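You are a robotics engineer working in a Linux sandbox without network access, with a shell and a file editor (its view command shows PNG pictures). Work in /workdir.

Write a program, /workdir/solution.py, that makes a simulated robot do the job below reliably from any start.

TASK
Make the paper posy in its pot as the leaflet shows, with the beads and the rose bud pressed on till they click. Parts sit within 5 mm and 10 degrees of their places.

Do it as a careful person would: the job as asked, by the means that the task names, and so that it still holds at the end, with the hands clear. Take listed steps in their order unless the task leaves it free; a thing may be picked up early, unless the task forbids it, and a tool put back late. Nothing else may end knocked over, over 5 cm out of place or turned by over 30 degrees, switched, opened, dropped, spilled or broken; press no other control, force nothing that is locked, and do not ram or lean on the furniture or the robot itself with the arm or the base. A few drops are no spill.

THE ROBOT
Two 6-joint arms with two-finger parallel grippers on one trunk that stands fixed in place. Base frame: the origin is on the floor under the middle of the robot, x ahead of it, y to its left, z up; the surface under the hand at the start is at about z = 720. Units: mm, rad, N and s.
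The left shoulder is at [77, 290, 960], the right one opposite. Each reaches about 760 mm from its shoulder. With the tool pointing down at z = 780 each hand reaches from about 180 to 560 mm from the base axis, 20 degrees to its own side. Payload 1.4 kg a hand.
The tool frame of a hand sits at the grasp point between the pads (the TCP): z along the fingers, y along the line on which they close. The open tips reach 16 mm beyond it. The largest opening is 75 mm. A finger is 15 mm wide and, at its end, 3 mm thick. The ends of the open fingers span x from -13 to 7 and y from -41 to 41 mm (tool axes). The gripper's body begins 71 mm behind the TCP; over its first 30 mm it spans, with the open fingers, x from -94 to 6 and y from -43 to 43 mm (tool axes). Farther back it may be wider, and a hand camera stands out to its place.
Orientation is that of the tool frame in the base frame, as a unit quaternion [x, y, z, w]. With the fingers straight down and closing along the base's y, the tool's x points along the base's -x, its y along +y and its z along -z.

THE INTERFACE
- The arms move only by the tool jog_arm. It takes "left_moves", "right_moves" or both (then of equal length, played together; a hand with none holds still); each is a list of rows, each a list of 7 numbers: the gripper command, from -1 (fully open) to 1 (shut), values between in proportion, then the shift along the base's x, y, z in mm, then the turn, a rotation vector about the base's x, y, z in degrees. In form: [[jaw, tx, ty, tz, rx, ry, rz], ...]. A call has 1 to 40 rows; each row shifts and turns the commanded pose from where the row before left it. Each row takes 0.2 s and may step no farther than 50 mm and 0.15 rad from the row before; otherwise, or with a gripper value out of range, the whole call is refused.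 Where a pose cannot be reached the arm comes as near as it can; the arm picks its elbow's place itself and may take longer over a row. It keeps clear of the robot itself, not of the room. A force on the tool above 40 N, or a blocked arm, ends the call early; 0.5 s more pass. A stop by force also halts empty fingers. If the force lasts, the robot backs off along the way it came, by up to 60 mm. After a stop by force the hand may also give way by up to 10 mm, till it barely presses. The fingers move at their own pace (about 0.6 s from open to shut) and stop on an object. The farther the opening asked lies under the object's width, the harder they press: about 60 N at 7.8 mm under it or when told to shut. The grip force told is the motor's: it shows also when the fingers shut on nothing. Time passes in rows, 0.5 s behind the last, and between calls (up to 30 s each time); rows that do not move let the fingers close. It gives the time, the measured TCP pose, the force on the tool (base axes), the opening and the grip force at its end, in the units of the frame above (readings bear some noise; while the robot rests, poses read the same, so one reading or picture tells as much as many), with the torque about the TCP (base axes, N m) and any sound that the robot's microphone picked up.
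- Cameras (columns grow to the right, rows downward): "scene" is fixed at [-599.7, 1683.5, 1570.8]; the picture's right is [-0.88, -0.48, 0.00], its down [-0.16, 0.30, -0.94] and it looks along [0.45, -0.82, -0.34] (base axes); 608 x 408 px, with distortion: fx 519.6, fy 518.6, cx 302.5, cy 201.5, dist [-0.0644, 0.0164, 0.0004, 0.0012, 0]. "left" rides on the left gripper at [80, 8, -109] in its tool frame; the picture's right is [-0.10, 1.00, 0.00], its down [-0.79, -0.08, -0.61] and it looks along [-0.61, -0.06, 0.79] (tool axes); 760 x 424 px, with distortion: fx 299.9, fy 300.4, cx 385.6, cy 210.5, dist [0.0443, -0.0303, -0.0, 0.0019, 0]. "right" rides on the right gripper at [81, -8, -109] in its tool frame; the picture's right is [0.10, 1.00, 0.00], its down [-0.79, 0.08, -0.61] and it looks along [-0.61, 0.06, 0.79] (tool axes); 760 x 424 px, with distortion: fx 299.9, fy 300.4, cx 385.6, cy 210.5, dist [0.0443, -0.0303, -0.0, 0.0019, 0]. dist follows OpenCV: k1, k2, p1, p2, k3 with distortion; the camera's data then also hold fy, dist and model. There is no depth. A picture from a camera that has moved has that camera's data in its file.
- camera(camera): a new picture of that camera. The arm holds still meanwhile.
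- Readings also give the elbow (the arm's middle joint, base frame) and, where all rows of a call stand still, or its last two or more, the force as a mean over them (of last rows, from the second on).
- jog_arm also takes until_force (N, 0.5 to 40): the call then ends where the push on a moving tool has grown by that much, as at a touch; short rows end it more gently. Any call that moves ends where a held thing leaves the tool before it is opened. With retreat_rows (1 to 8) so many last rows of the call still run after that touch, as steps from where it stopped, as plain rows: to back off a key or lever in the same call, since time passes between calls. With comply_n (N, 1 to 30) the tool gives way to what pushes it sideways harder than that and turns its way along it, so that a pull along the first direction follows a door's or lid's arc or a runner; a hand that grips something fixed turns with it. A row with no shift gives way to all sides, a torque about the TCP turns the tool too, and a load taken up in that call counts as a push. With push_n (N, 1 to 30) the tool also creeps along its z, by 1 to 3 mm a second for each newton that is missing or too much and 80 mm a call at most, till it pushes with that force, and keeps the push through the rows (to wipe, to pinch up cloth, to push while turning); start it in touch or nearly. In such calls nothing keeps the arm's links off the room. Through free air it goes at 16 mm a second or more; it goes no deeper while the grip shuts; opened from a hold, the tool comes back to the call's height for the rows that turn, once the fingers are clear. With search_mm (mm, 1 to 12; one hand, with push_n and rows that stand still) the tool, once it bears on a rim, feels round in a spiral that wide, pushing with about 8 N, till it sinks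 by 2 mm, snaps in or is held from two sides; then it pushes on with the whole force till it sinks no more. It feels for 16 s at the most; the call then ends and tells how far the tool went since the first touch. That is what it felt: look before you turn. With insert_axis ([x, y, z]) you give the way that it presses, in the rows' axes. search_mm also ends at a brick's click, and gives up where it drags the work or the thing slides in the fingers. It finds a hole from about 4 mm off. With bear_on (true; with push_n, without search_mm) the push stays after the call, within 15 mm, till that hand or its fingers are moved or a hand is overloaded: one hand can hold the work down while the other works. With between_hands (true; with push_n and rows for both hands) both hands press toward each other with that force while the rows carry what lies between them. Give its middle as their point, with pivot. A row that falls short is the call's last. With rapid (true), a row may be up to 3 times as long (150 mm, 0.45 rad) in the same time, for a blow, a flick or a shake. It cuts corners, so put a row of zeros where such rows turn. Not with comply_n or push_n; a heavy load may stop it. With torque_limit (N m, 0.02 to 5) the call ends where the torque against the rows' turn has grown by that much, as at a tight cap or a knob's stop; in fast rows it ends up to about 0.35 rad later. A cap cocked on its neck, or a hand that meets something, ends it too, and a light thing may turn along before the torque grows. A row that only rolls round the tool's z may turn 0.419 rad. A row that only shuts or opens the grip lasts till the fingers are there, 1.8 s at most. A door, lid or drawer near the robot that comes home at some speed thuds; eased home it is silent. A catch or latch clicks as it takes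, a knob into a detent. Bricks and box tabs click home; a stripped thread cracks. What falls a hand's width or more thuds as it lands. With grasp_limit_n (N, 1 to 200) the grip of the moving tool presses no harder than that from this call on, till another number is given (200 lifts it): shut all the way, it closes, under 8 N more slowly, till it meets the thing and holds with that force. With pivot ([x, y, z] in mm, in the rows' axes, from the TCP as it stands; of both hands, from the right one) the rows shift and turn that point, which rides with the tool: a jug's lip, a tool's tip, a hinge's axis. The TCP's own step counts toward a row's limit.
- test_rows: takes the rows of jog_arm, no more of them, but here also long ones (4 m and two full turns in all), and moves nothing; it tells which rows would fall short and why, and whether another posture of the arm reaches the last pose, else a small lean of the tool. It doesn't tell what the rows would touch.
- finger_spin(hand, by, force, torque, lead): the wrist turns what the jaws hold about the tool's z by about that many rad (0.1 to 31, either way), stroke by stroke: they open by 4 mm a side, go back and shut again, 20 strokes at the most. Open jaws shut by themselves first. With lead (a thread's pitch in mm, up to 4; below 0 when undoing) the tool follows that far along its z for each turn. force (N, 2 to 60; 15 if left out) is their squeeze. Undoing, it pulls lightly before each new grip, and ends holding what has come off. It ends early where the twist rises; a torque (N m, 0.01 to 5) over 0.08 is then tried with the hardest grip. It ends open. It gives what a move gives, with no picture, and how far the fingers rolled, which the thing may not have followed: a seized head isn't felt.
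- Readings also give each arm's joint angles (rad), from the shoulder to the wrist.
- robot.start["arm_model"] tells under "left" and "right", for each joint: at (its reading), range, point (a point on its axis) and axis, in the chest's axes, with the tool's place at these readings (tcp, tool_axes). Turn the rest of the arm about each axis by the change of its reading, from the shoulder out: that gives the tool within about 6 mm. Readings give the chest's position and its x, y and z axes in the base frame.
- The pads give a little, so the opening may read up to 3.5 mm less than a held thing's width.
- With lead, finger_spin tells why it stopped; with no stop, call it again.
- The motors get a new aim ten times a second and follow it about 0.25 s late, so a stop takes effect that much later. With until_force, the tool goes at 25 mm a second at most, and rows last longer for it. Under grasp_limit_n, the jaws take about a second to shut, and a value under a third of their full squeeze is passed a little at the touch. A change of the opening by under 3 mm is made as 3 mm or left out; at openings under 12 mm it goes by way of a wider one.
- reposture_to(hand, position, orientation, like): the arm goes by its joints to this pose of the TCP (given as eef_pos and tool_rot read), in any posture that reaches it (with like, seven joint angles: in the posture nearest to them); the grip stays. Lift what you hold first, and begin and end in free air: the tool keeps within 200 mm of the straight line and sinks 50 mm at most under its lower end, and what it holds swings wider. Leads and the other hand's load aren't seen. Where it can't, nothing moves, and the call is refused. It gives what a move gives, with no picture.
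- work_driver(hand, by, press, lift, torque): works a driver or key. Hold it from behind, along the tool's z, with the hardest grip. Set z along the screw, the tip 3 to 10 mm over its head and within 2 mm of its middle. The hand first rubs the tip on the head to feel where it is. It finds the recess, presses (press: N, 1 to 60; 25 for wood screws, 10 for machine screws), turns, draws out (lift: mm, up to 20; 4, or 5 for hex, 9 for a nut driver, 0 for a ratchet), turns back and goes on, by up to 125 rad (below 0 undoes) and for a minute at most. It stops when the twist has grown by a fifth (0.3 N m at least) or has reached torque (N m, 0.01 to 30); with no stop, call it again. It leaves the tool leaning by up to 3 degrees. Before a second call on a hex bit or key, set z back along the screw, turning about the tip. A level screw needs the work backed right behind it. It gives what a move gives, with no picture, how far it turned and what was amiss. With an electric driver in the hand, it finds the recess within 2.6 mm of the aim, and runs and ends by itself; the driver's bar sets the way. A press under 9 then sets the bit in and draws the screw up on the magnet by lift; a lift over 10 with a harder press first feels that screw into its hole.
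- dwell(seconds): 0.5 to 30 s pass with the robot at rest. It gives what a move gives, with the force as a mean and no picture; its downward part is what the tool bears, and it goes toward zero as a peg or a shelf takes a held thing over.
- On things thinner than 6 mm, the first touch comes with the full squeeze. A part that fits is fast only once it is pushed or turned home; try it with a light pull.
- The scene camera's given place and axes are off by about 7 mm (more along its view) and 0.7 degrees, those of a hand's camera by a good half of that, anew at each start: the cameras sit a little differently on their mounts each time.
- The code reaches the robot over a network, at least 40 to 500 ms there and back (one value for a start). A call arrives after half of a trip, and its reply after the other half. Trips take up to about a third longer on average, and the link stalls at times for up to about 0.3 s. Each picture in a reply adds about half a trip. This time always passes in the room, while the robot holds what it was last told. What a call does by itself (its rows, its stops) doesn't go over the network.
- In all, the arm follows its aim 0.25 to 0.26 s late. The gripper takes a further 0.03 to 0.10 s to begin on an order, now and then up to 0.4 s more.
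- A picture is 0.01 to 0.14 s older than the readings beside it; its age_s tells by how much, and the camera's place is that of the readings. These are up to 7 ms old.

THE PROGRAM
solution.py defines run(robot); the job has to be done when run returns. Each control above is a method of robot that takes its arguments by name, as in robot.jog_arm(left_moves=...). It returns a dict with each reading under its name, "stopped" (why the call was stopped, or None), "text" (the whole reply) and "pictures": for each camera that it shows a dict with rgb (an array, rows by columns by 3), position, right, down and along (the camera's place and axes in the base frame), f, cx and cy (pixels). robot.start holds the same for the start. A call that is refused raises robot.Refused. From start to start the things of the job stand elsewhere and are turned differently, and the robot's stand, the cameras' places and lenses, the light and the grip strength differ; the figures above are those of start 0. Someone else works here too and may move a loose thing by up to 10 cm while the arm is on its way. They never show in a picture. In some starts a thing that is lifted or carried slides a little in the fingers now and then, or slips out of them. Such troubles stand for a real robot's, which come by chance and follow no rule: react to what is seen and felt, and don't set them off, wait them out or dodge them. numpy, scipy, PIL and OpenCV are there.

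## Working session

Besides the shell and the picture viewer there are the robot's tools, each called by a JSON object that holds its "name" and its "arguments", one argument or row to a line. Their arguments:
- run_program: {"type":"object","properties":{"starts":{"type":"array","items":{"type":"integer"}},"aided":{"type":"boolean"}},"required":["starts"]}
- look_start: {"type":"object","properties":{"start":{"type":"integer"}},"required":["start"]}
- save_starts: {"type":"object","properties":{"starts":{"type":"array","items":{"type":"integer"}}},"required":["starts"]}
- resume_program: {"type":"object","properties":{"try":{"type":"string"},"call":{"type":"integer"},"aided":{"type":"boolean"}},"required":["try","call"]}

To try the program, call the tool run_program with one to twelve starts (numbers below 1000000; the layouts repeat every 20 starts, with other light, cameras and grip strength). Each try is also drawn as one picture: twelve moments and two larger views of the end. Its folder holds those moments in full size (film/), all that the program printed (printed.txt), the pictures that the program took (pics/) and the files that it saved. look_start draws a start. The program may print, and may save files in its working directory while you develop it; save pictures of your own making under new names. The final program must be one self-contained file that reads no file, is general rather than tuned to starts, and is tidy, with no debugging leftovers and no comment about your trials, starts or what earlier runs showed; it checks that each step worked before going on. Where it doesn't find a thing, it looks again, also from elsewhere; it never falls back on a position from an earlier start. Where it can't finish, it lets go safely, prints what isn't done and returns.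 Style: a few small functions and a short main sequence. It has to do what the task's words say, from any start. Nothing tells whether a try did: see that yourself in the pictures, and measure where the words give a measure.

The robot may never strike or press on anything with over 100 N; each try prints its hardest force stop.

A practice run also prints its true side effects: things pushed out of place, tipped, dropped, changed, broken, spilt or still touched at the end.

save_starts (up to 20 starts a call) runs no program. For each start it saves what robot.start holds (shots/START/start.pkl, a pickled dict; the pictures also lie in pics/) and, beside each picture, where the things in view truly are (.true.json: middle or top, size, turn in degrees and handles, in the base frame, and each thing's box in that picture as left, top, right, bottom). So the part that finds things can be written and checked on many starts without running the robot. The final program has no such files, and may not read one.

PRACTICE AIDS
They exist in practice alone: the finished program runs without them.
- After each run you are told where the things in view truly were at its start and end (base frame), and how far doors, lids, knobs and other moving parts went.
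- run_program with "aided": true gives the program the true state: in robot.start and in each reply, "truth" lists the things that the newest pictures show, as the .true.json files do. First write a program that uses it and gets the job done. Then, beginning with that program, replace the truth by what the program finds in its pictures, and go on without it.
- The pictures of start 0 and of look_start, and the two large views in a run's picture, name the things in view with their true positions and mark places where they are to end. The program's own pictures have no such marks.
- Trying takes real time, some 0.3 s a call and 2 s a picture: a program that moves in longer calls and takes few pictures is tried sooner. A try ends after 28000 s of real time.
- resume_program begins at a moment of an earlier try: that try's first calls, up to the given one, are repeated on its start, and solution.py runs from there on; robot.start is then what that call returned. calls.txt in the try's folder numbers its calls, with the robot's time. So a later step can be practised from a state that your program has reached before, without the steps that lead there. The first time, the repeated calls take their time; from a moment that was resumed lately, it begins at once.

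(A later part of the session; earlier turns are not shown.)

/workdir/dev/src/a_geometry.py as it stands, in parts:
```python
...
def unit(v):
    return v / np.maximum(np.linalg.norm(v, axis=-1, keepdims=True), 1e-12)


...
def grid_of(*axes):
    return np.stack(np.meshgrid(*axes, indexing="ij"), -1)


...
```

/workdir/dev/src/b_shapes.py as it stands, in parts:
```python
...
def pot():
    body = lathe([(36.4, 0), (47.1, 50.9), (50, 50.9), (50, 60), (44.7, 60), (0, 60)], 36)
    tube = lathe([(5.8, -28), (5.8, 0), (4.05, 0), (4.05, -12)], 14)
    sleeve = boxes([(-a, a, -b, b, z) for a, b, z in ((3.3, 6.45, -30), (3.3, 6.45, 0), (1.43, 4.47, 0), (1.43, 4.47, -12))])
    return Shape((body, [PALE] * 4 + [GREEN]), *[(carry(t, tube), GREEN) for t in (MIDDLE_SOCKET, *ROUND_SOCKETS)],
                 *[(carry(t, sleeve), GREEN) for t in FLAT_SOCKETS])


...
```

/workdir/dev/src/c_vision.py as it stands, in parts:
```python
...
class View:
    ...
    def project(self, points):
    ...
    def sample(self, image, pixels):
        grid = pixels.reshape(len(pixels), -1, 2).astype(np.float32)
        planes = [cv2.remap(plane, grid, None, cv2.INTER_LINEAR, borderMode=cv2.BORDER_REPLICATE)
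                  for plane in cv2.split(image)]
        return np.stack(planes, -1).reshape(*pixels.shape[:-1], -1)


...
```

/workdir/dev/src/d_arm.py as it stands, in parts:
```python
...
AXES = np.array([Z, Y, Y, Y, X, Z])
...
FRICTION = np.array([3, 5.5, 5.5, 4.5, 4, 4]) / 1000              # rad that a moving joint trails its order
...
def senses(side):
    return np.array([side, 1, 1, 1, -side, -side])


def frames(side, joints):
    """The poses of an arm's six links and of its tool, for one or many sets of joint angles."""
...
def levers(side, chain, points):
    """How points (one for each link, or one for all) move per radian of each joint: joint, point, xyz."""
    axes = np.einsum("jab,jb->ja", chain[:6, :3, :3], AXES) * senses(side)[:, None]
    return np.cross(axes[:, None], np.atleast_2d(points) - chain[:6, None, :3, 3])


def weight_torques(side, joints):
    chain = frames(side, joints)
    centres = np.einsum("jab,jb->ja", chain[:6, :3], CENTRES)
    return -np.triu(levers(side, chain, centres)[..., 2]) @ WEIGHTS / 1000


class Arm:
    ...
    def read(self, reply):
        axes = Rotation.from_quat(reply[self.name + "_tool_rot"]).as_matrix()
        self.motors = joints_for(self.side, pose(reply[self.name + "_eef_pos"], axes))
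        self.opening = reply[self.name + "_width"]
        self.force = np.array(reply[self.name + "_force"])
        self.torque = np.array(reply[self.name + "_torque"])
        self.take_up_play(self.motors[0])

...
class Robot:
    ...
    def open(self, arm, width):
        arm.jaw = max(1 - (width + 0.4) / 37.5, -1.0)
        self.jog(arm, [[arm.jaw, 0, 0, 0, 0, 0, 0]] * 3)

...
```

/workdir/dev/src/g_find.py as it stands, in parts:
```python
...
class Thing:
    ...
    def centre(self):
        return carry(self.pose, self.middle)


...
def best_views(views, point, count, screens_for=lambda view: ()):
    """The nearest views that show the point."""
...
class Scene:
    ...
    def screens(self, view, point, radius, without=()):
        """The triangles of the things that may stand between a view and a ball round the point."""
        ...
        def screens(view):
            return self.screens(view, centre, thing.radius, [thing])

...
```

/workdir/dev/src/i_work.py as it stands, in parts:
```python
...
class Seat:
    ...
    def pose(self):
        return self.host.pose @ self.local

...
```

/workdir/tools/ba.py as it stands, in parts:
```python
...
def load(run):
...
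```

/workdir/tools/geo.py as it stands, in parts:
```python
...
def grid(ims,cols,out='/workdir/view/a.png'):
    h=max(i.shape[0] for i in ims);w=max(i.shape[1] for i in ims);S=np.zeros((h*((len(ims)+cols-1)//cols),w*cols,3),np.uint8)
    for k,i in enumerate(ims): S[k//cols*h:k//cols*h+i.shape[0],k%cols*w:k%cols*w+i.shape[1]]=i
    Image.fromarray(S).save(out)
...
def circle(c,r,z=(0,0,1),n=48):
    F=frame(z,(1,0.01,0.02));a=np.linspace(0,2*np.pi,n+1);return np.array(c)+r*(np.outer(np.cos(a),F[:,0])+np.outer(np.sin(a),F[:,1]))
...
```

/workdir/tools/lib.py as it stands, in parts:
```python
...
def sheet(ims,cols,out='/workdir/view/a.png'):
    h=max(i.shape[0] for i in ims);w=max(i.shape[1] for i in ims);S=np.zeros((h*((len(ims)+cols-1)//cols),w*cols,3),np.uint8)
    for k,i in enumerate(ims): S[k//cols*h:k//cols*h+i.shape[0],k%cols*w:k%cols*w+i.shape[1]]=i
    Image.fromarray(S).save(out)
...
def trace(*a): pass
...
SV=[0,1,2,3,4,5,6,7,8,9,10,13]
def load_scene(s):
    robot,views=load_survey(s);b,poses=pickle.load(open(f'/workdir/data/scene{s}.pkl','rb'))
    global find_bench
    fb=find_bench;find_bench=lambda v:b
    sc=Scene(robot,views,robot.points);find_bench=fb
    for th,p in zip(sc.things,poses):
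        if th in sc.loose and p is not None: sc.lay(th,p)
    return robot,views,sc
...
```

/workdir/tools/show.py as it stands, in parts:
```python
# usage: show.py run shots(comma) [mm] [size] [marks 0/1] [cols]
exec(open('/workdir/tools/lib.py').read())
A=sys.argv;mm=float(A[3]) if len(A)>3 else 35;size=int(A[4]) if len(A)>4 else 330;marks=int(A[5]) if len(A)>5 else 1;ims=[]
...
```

View /workdir/view/a.png

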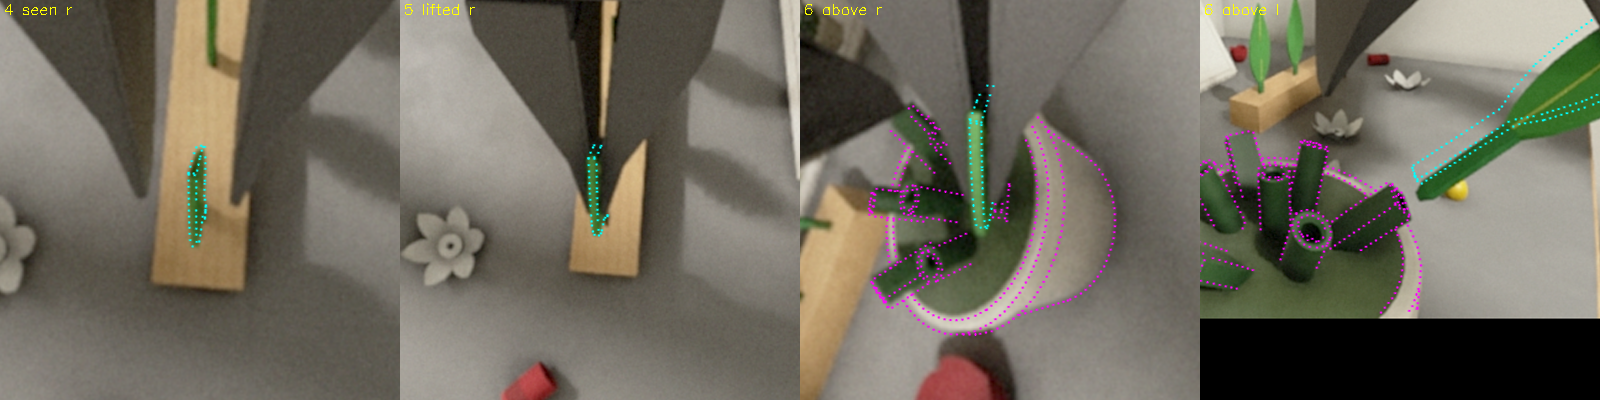

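```bash
cd /workdir && cat > /tmp/p3.py <<'E'
exec(open('/workdir/tools/lib.py').read())
A=[];B=[]
for f in glob.glob('runs/01[34]_start*/trace.pkl'):
  for r in pickle.load(open(f,'rb')):
    side=1 if r['arm']=='right' else -1
    ch=frames(side,r['motors']);J=levers(side,ch,ch[-1][:3,3])[:,0]/1000
    ax=np.einsum("jab,jb->ja", ch[:6, :3, :3], AXES) * senses(side)[:, None]
    tau=-(J@r['force']+ax@r['torque']);A.append((r['order']-r['motors'])*1000);B.append(tau)
A=np.array(A);B=np.array(B);print(len(A))
import matplotlib;matplotlib.use('Agg');import matplotlib.pyplot as plt
fig,ax=plt.subplots(2,3,figsize=(13,7))
for j in range(6): ax.flat[j].plot(A[:,j],B[:,j],'.');ax.flat[j].grid();ax.flat[j].set_title(str(j))
plt.tight_layout();plt.savefig('view/a.png',dpi=80)
E
python3 /tmp/p3.py
```

```text
227Traceback (most recent call last):
  File "/tmp/p3.py", line 10, in <module>
    import matplotlib;matplotlib.use('Agg');import matplotlib.pyplot as plt
    ^^^^^^^^^^^^^^^^^
ModuleNotFoundError: No module named 'matplotlib'
```

View /workdir/view/a.png

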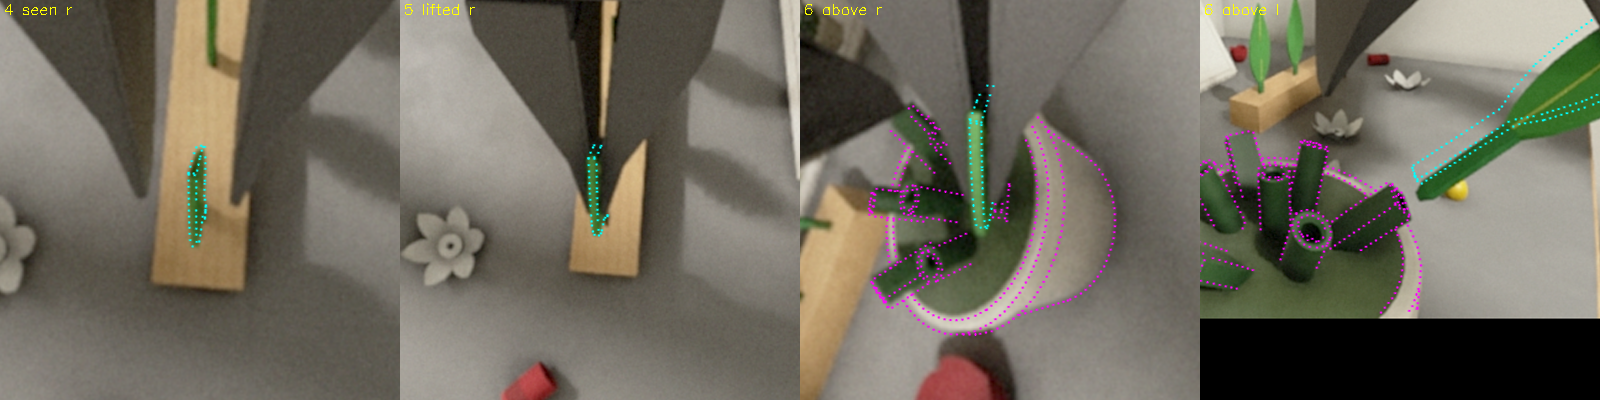

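```bash
cd /workdir && cat >> tools/lib.py <<'E'
def scatter(x,y,title='',w=420,h=320):
    im=np.full((h,w,3),255,np.uint8);x=np.array(x,float);y=np.array(y,float);lo=np.array([min(x.min(),0),min(y.min(),0)]);hi=np.array([max(x.max(),0),max(y.max(),0)])
    f=lambda a,b:(int(20+(a-lo[0])/(hi[0]-lo[0])*(w-40)),int(h-20-(b-lo[1])/(hi[1]-lo[1])*(h-40)))
    cv2.line(im,f(lo[0],0),f(hi[0],0),(180,180,180));cv2.line(im,f(0,lo[1]),f(0,hi[1]),(180,180,180))
    for a,b in zip(x,y): cv2.circle(im,f(a,b),2,(0,0,200),-1)
    cv2.putText(im,f'{title} x {lo[0]:.1f}..{hi[0]:.1f} y {lo[1]:.2f}..{hi[1]:.2f}',(3,13),0,.45,(200,0,0),1);return im
E
sed -i '/matplotlib/,$d' /tmp/p3.py; cat >> /tmp/p3.py <<'E'
sheet([scatter(A[:,j],B[:,j],str(j)) for j in range(6)],3)
for j in range(6): print(j,np.polyfit(A[:,j]/1000,B[:,j],1))
E
python3 /tmp/p3.py
```

```text
227
0 [29.54 -0.  ]
1 [57.53 -0.3 ]
2 [59.76 -0.09]
3 [ 4.68 -0.03]
4 [9.8  0.04]
5 [3.45 0.  ]
```

View /workdir/view/a.png

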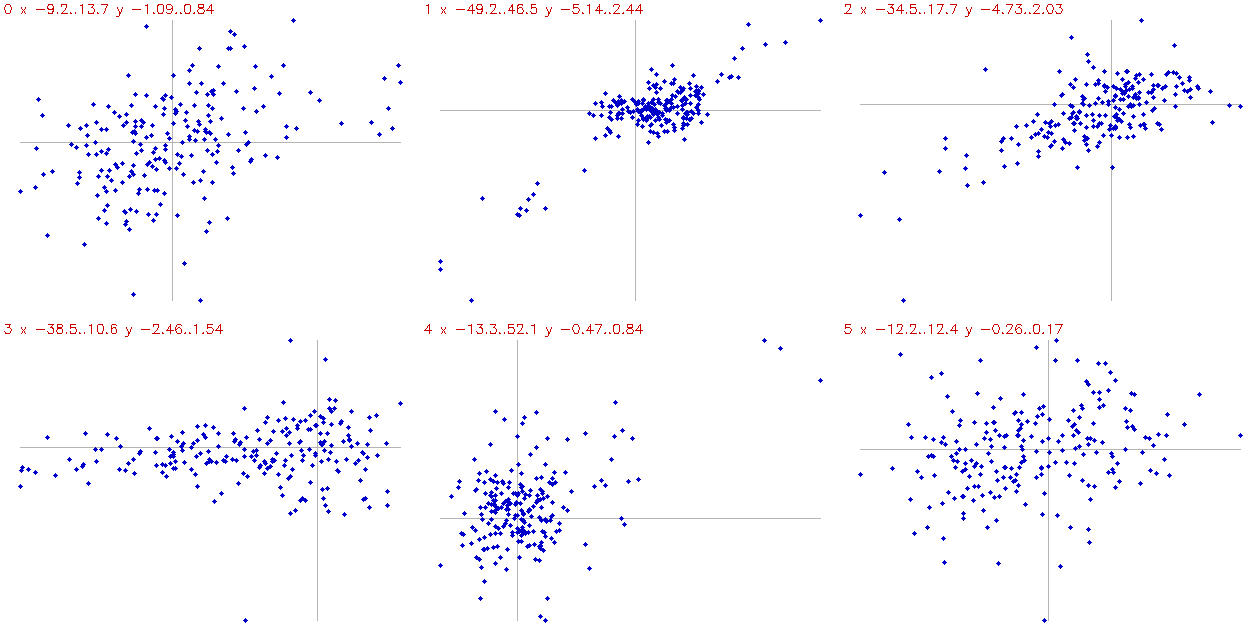

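```bash
cd /workdir && cat > /tmp/p4.py <<'E'
exec(open('/workdir/tools/lib.py').read())
for f in ['runs/014_start0/trace.pkl']:
  for r in pickle.load(open(f,'rb'))[18:]:
    side=1 if r['arm']=='right' else -1
    print('%5.1f'%r['t'],r['arm'][0],'o-m-trail',np.round((r['order']-r['motors']-.8*FRICTION*r['heading'])*1000).astype(int),'bias',np.round(r['bias']*1000).astype(int),'g',weight_torques(side,r['motors']).round(1)[1:5],'F',r['force'].round(0))
E
python3 /tmp/p4.py | sed -n '1,75p'
```

```text
 69.1 l o-m-trail [ 4 -2  0  0  4  2] bias [0 0 0 0 0 0] g [7.5 5.2 0.4 0.1] F [-1.  0. -1.]
 73.9 l o-m-trail [ 1  4 -6  5 -3  1] bias [0 0 0 0 0 0] g [7.  5.  0.  0.2] F [ 3. -0. -0.]
 77.4 l o-m-trail [  2   9 -13  10   3   1] bias [0 0 0 0 0 0] g [10.3  5.3  0.4 -0.2] F [ 1. -1.  2.]
 82.2 l o-m-trail [ -1   1 -11   9  -1  -6] bias [0 0 0 0 0 0] g [10.8  5.6  0.6  0.2] F [ 0. -0.  1.]
 86.3 l o-m-trail [ 1  0 -4  1  5  1] bias [0 0 0 0 0 0] g [ 9.8  5.   0.  -0.2] F [ 0. -2. -0.]
 90.7 l o-m-trail [-5  0  1 -2 -3 -2] bias [0 0 0 0 0 0] g [ 5.8  5.3  0.3 -0.3] F [ 1. -0.  1.]
 95.5 l o-m-trail [ 1 -2 -3  0  1  0] bias [0 0 0 0 0 0] g [ 5.5  4.7 -0.1  0.2] F [-0. -1.  0.]
 99.7 l o-m-trail [ 0  8 -9 -2  2 -2] bias [0 0 0 0 0 0] g [2.7 5.2 0.4 0. ] F [-1. -2. -0.]
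126.7 r o-m-trail [  0   8 -11  13   0  -3] bias [0 0 0 0 0 0] g [12.2  5.3  0.4  0.1] F [-3. -2. -1.]
129.4 r o-m-trail [ 0  8 -9  3  0 -1] bias [0 0 0 0 0 0] g [12.2  5.2  0.4  0.1] F [-1. -1. -0.]
130.6 r o-m-trail [  0   9 -11   3   0  -1] bias [ 0  2 -2  1  0  0] g [12.2  5.2  0.4  0.1] F [-3. -2.  0.]
131.8 r o-m-trail [ -1   8 -10   2   0   0] bias [ 0  3 -4  1  0  0] g [12.2  5.2  0.4  0.1] F [-3. -1.  0.]
133.3 r o-m-trail [  0   7 -10   4   1   1] bias [ 0  3 -4  1  0  0] g [12.2  5.2  0.4  0.1] F [-1.  0.  1.]
139.1 r o-m-trail [ -1 -45 -25 -17  -2   1] bias [ 0  3 -4  1  0  0] g [12.1  5.3  0.4  0.1] F [-3. -0. -8.]
140.4 r o-m-trail [ -1 -46 -33  -6  -1  -3] bias [ 0  4  7 -5 -1  1] g [12.1  5.3  0.4  0.1] F [-9. -3. -8.]
146.7 r o-m-trail [ -3 -27 -36 -10   0  -1] bias [ 0  2  4 -3  0  0] g [10.5  5.2  0.4  0. ] F [ 0. -0. -6.]
149.4 r o-m-trail [  2 -32 -28 -15   4   0] bias [ 0  2  4 -3  0  0] g [10.6  5.   0.4  0. ] F [-0.  0. -6.]
150.8 r o-m-trail [  0 -33 -24 -16   2   0] bias [ 2  9  6 -5  2  0] g [10.7  5.   0.4  0. ] F [-1. -1. -6.]
152.0 r o-m-trail [  0 -33 -27 -12   3  -4] bias [ 1  9  6 -5  2  0] g [10.7  5.   0.4  0. ] F [ 2.  1. -7.]
153.5 r o-m-trail [  0 -30 -27 -11   2  -1] bias [ 1  9  6 -5  2  0] g [10.7  5.   0.4  0. ] F [ 1.  2. -6.]
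154.7 r o-m-trail [-1  0  4 -1  1 -4] bias [0 0 0 0 0 0] g [10.7  5.   0.4  0. ] F [3. 2. 2.]
155.9 r o-m-trail [ 1  1  1  3  3 -2] bias [ 0  0  1  0  0 -1] g [10.7  5.   0.4  0. ] F [0. 2. 1.]
160.8 r o-m-trail [ 1 -6  4 -2 -4  1] bias [ 0  0  1  0  0 -1] g [10.6  5.2  0.4  0. ] F [ 0. -0. -2.]
169.7 r o-m-trail [  0  -1  13 -12   4  -1] bias [0 0 0 0 0 0] g [10.1  4.7  0.  -0. ] F [-0. -0.  0.]
172.5 r o-m-trail [  0  -1  12 -15   1  -1] bias [0 0 0 0 0 0] g [10.2  4.6  0.  -0. ] F [-0.  1.  1.]
173.7 r o-m-trail [ 0  1 -3  3 -1 -4] bias [ 0  0  2 -3  0  0] g [10.2  4.6  0.  -0. ] F [ 2.  1. -0.]
175.2 r o-m-trail [ 0  1 -1  0  2 -1] bias [ 0  0  2 -3  0  0] g [10.2  4.5  0.  -0. ] F [2. 1. 0.]
181.2 r o-m-trail [ 1 -2  3 -3  1 -2] bias [ 0  0  2 -3  0  0] g [10.1  4.7  0.  -0. ] F [ 0. -0. -1.]
192.0 r o-m-trail [ -2   5   9 -22   1   1] bias [0 0 0 0 0 0] g [4.2 4.6 1.1 0.1] F [ 0. -1.  1.]
193.8 r o-m-trail [  1   8   8 -27   1   0] bias [0 0 0 0 0 0] g [4.6 4.4 1.1 0.1] F [-1. -1.  0.]
202.2 l o-m-trail [-3  4 -6  5 -2 -6] bias [0 0 0 0 0 0] g [11.2  5.3  0.4  0. ] F [-2.  3. -0.]
204.6 r o-m-trail [ -4  11   1 -27  -5  -3] bias [0 0 0 0 0 0] g [4.7 4.3 1.1 0.1] F [-1. -1.  0.]
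205.8 r o-m-trail [ -3   7   3 -22  -4   1] bias [ -2   8   1 -19  -3  -2] g [4.8 4.3 1.2 0.1] F [-1.  0.  1.]
208.0 r o-m-trail [ -4   9   2 -24  -6  -4] bias [ -2   8   1 -19  -3  -2] g [4.8 4.3 1.2 0.1] F [ 1.  1. -2.]
209.2 r o-m-trail [ -1   8   4 -25  -3  -2] bias [ -2   8   1 -20  -4  -2] g [4.8 4.3 1.2 0.1] F [-0.  1. -0.]
210.3 r o-m-trail [ -4  10   5 -26  -7  -4] bias [ -2   8   2 -21  -4  -2] g [4.8 4.3 1.2 0.1] F [ 2. -1.  0.]
212.1 r o-m-trail [ -1  28   1 -34   4   0] bias [ -2   8   2 -21  -4  -2] g [4.9 4.3 1.2 0.1] F [-6. -7.  8.]
214.5 r o-m-trail [ -1   7   4 -19   0  -1] bias [ -2   8   2 -21  -4  -2] g [4.7 4.3 1.2 0.1] F [ 2.  1. -2.]
216.8 r o-m-trail [ -4  11   0 -12  -5  -3] bias [ -2   8   2 -21  -4  -2] g [4.8 4.3 1.2 0.1] F [ 1.  0. -0.]
218.0 r o-m-trail [ -7   7   5 -15  -7  -3] bias [ -3  10   1 -15  -5  -3] g [4.8 4.3 1.2 0.1] F [-1.  0.  0.]
219.1 r o-m-trail [ -3   6   6 -15  -4   0] bias [ -4  10   2 -15  -5  -3] g [4.8 4.3 1.2 0.1] F [ 1.  1. -0.]
220.3 r o-m-trail [ -4   9   3 -15  -7  -1] bias [ -4   9   2 -15  -5  -2] g [4.8 4.3 1.2 0.1] F [ 2.  0. -1.]
222.5 r o-m-trail [ -2   9   7 -17  -2   0] bias [ -4   9   2 -15  -5  -2] g [4.8 4.3 1.2 0.1] F [-1. -2. -0.]
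223.6 r o-m-trail [  0   8   5 -14  -1   1] bias [ -3   9   3 -15  -4  -2] g [4.8 4.3 1.2 0.1] F [1. 0. 1.]
224.8 r o-m-trail [  0  10   2 -23   0   2] bias [ -3   9   4 -15  -4  -1] g [4.8 4.3 1.2 0.1] F [ 0.  0. -2.]
225.9 r o-m-trail [ -3   4  10 -15  -3  -2] bias [ -2   9   4 -17  -3   0] g [4.8 4.3 1.2 0.1] F [-1. -1.  1.]
227.1 r o-m-trail [ -2   8   0 -17  -5  -3] bias [ -2   8   5 -16  -3  -1] g [4.8 4.2 1.2 0.1] F [ 1.  0. -3.]
228.3 r o-m-trail [ -1   8   6 -18  -4  -2] bias [ -3   8   4 -16  -3  -1] g [4.8 4.3 1.2 0.1] F [-0. -1. -0.]
230.0 r o-m-trail [  1  33  -1 -33  -2   2] bias [ -2   8   4 -17  -4  -1] g [4.9 4.3 1.2 0.1] F [-7. -8.  8.]
232.5 r o-m-trail [ -4   6   6 -14  -6  -2] bias [ -2   8   4 -17  -4  -1] g [4.7 4.3 1.2 0.1] F [ 1.  1. -1.]
234.7 r o-m-trail [ -1  10   9 -22  -3  -1] bias [ -2   8   4 -17  -4  -1] g [4.8 4.3 1.2 0.1] F [-1. -1. -0.]
235.9 r o-m-trail [ -5   9   9 -25  -5  -5] bias [ -2   8   5 -18  -4  -1] g [4.8 4.3 1.2 0.1] F [-0. -2. -0.]
237.0 r o-m-trail [  0   8   6 -18  -1   0] bias [ -3   8   6 -19  -4  -2] g [4.8 4.3 1.2 0.1] F [-1.  2.  2.]
239.2 r o-m-trail [ -1  10   6 -20  -3  -3] bias [ -3   8   6 -19  -4  -2] g [4.8 4.3 1.2 0.1] F [-2. -1. -0.]
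240.4 r o-m-trail [  0  10   5 -20  -3  -3] bias [ -2   9   6 -19  -4  -2] g [4.8 4.3 1.2 0.1] F [-0. -2.  0.]
241.6 r o-m-trail [  2   7   6 -17  -2   3] bias [ -2   9   6 -20  -4  -2] g [4.8 4.3 1.2 0.1] F [-0.  0.  2.]
243.3 r o-m-trail [  1   8  11 -28   1   4] bias [ -2   9   6 -20  -4  -2] g [5.  4.2 1.2 0.1] F [-2. -0.  0.]
246.2 r o-m-trail [ -1  19   7 -35  -1   2] bias [ -2   9   6 -20  -4  -2] g [5.5 4.  1.2 0.1] F [-4. -4.  4.]
247.4 r o-m-trail [ -2  21   0 -24  -3   1] bias [ -2  11   6 -23  -3  -1] g [5.5 3.9 1.2 0.1] F [-2. -3.  5.]
248.6 r o-m-trail [ -4  23   3 -31  -2   0] bias [ -2  13   5 -23  -3  -1] g [5.5 4.  1.2 0.1] F [-3. -3.  7.]
250.3 r o-m-trail [  4  42 -10 -30   9   1] bias [ -2  15   4 -25  -3  -1] g [5.6 3.9 1.2 0.1] F [-10.  -9.  11.]
251.5 r o-m-trail [  1  17   5 -29  -1  -1] bias [ -2  15   4 -25  -3  -1] g [5.6 3.9 1.2 0.1] F [-3. -5.  4.]
258.1 r o-m-trail [ -6   5   7 -11 -10  -5] bias [ -2  15   4 -25  -3  -1] g [3.7 4.9 1.2 0.1] F [ 2.  1. -1.]
265.5 r o-m-trail [ -3   5  11 -13  -3  -2] bias [0 0 0 0 0 0] g [2.7 5.2 0.4 0. ] F [-0.  0. -2.]
273.0 l o-m-trail [-2 -2  5  2 -3 -1] bias [0 0 0 0 0 0] g [11.6  5.   0.1  0. ] F [-2.  1. -0.]
275.6 l o-m-trail [-2 -2  7 -7  0 -5] bias [0 0 0 0 0 0] g [11.6  4.9  0.1  0. ] F [1. 0. 0.]
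277.1 l o-m-trail [-2  6 -8  3  0 -5] bias [0 0 0 0 0 0] g [11.6  4.9  0.1  0. ] F [-0. -1.  0.]
278.3 l o-m-trail [-3  5 -8  3 -1 -6] bias [ 0  1 -2  1  0 -1] g [11.6  4.9  0.1  0. ] F [-3.  0. -0.]
284.2 l o-m-trail [-2 -8  5 -6  2 -1] bias [ 0  1 -2  1  0 -1] g [11.6  5.   0.1  0. ] F [-3.  1. -3.]
296.1 l o-m-trail [ 0 -4  2  0  0  1] bias [0 0 0 0 0 0] g [ 7.2  5.2  0.6 -0.2] F [ 1. -1.  1.]
297.7 l o-m-trail [-3 -2 -1  0 -3 -4] bias [0 0 0 0 0 0] g [ 7.3  5.1  0.6 -0.2] F [ 0. -0.  0.]
307.2 r o-m-trail [ 0  8 -3  1 -2 -6] bias [0 0 0 0 0 0] g [12.5  5.   0.1  0.3] F [-4. -1.  0.]
309.6 l o-m-trail [-1 -1  0 -4  1 -3] bias [0 0 0 0 0 0] g [ 7.3  5.1  0.6 -0.2] F [-0. -0. -0.]
310.8 l o-m-trail [-1 -1 -2  1 -1 -3] bias [ 0  0  0 -1  0 -1] g [ 7.3  5.1  0.6 -0.2] F [ 0. -1.  0.]
311.9 l o-m-trail [ 0 -2  5 -6 -1 -2] bias [ 0  0  0 -1  0 -1] g [ 7.4  5.1  0.6 -0.2] F [-1. -0. -2.]
```

```bash
cd /workdir
cat > /tmp/p5.py <<'E'
exec(open('/workdir/tools/lib.py').read())
note=lambda *a:0
ims=[]
for s in SV:
    robot,views,sc=load_scene(s);b=sc.bud
    print(s,'bench',sc.bench[:3,3].round(),round(np.degrees(np.arctan2(sc.bench[1,0],sc.bench[0,0]))),'pot',sc.pot.pose[:2,3].round(),'bud',b.centre.round(),end=' ')
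    V=best_views(views,b.centre,3,lambda v:sc.screens(v,b.centre,15,[b]))
    r=[]
    for v in V:
        side=unit(np.cross(b.pose[:3,2],v.eye-b.centre));toward=np.cross(side,b.pose[:3,2])
        g=grid_of(np.arange(-14,14,.25),np.arange(-22,22,.25));hh=np.sqrt(np.maximum(8.3**2-g[...,:1]**2,0))
        pts=b.centre+g[...,:1]*side+g[...,1:]*b.pose[:3,2]+hh*toward
        im=v.sample(v.raw.astype(np.float32),v.project(pts));ims.append(np.uint8(255*(im/255)**.7))
        prof=im[32:80,:,0].mean(0);z=np.arange(-22,22,.25);r.append(np.log(prof[(z>2)&(z<9)].mean()/prof[(z<-2)&(z>-9)].mean()))
    ims+=[np.zeros_like(ims[0])]*(3-len(V))
    print(np.round(r,2))
sheet(ims,6)
E
export OMP_NUM_THREADS=1 OPENBLAS_NUM_THREADS=1; python3 /tmp/p5.py
```

```text
0 bench [ 486. -119.  713.] 0 pot [515. -73.] bud [ 427. -407.  722.] [0.23 0.24 0.2 ]
1 bench [ 474. -125.  713.] -1 pot [ 487. -163.] bud [ 390. -202.  722.] [0.19 0.23 0.2 ]
2 bench [ 525. -178.  716.] -1 pot [ 523. -180.] bud [ 486. -539.  726.] [0.19 0.41 0.41]
3 bench [ 486. -173.  717.] 0 pot [ 499. -137.] bud [ 576. -458.  726.] [-0.2  -0.15 -0.23]
4 bench [ 532. -170.  713.] 0 pot [ 544. -200.] bud [ 376. -550.  724.] [-0.29 -0.28 -0.27]
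5 bench [ 534. -170.  712.] 0 pot [ 419. -339.] bud [ 436. -440.  721.] [-0.2  -0.18 -0.2 ]
6 bench [ 482. -170.  713.] 0 pot [ 513. -172.] bud [ 361. -403.  723.] [0.35 0.35 0.42]
7 bench [504. -62. 712.] 1 pot [510. -69.] bud [ 451. -237.  720.] [-0.34 -0.35 -0.29]
8 bench [499. -79. 716.] -1 pot [ 511. -103.] bud [ 481. -425.  724.] [-0.25 -0.24 -0.29]
9 bench [ 530. -183.  712.] -1 pot [ 625. -505.] bud [ 489. -273.  721.] [0.21 0.23 0.18]
10 bench [ 468. -134.  720.] -2 pot [ 602. -433.] bud [ 328. -394.  729.] [0.23 0.36 0.23]
13 bench [ 489. -180.  713.] -1 pot [ 479. -190.] bud [ 301. -549.  724.] [-0.27 -0.25 -0.27]
```

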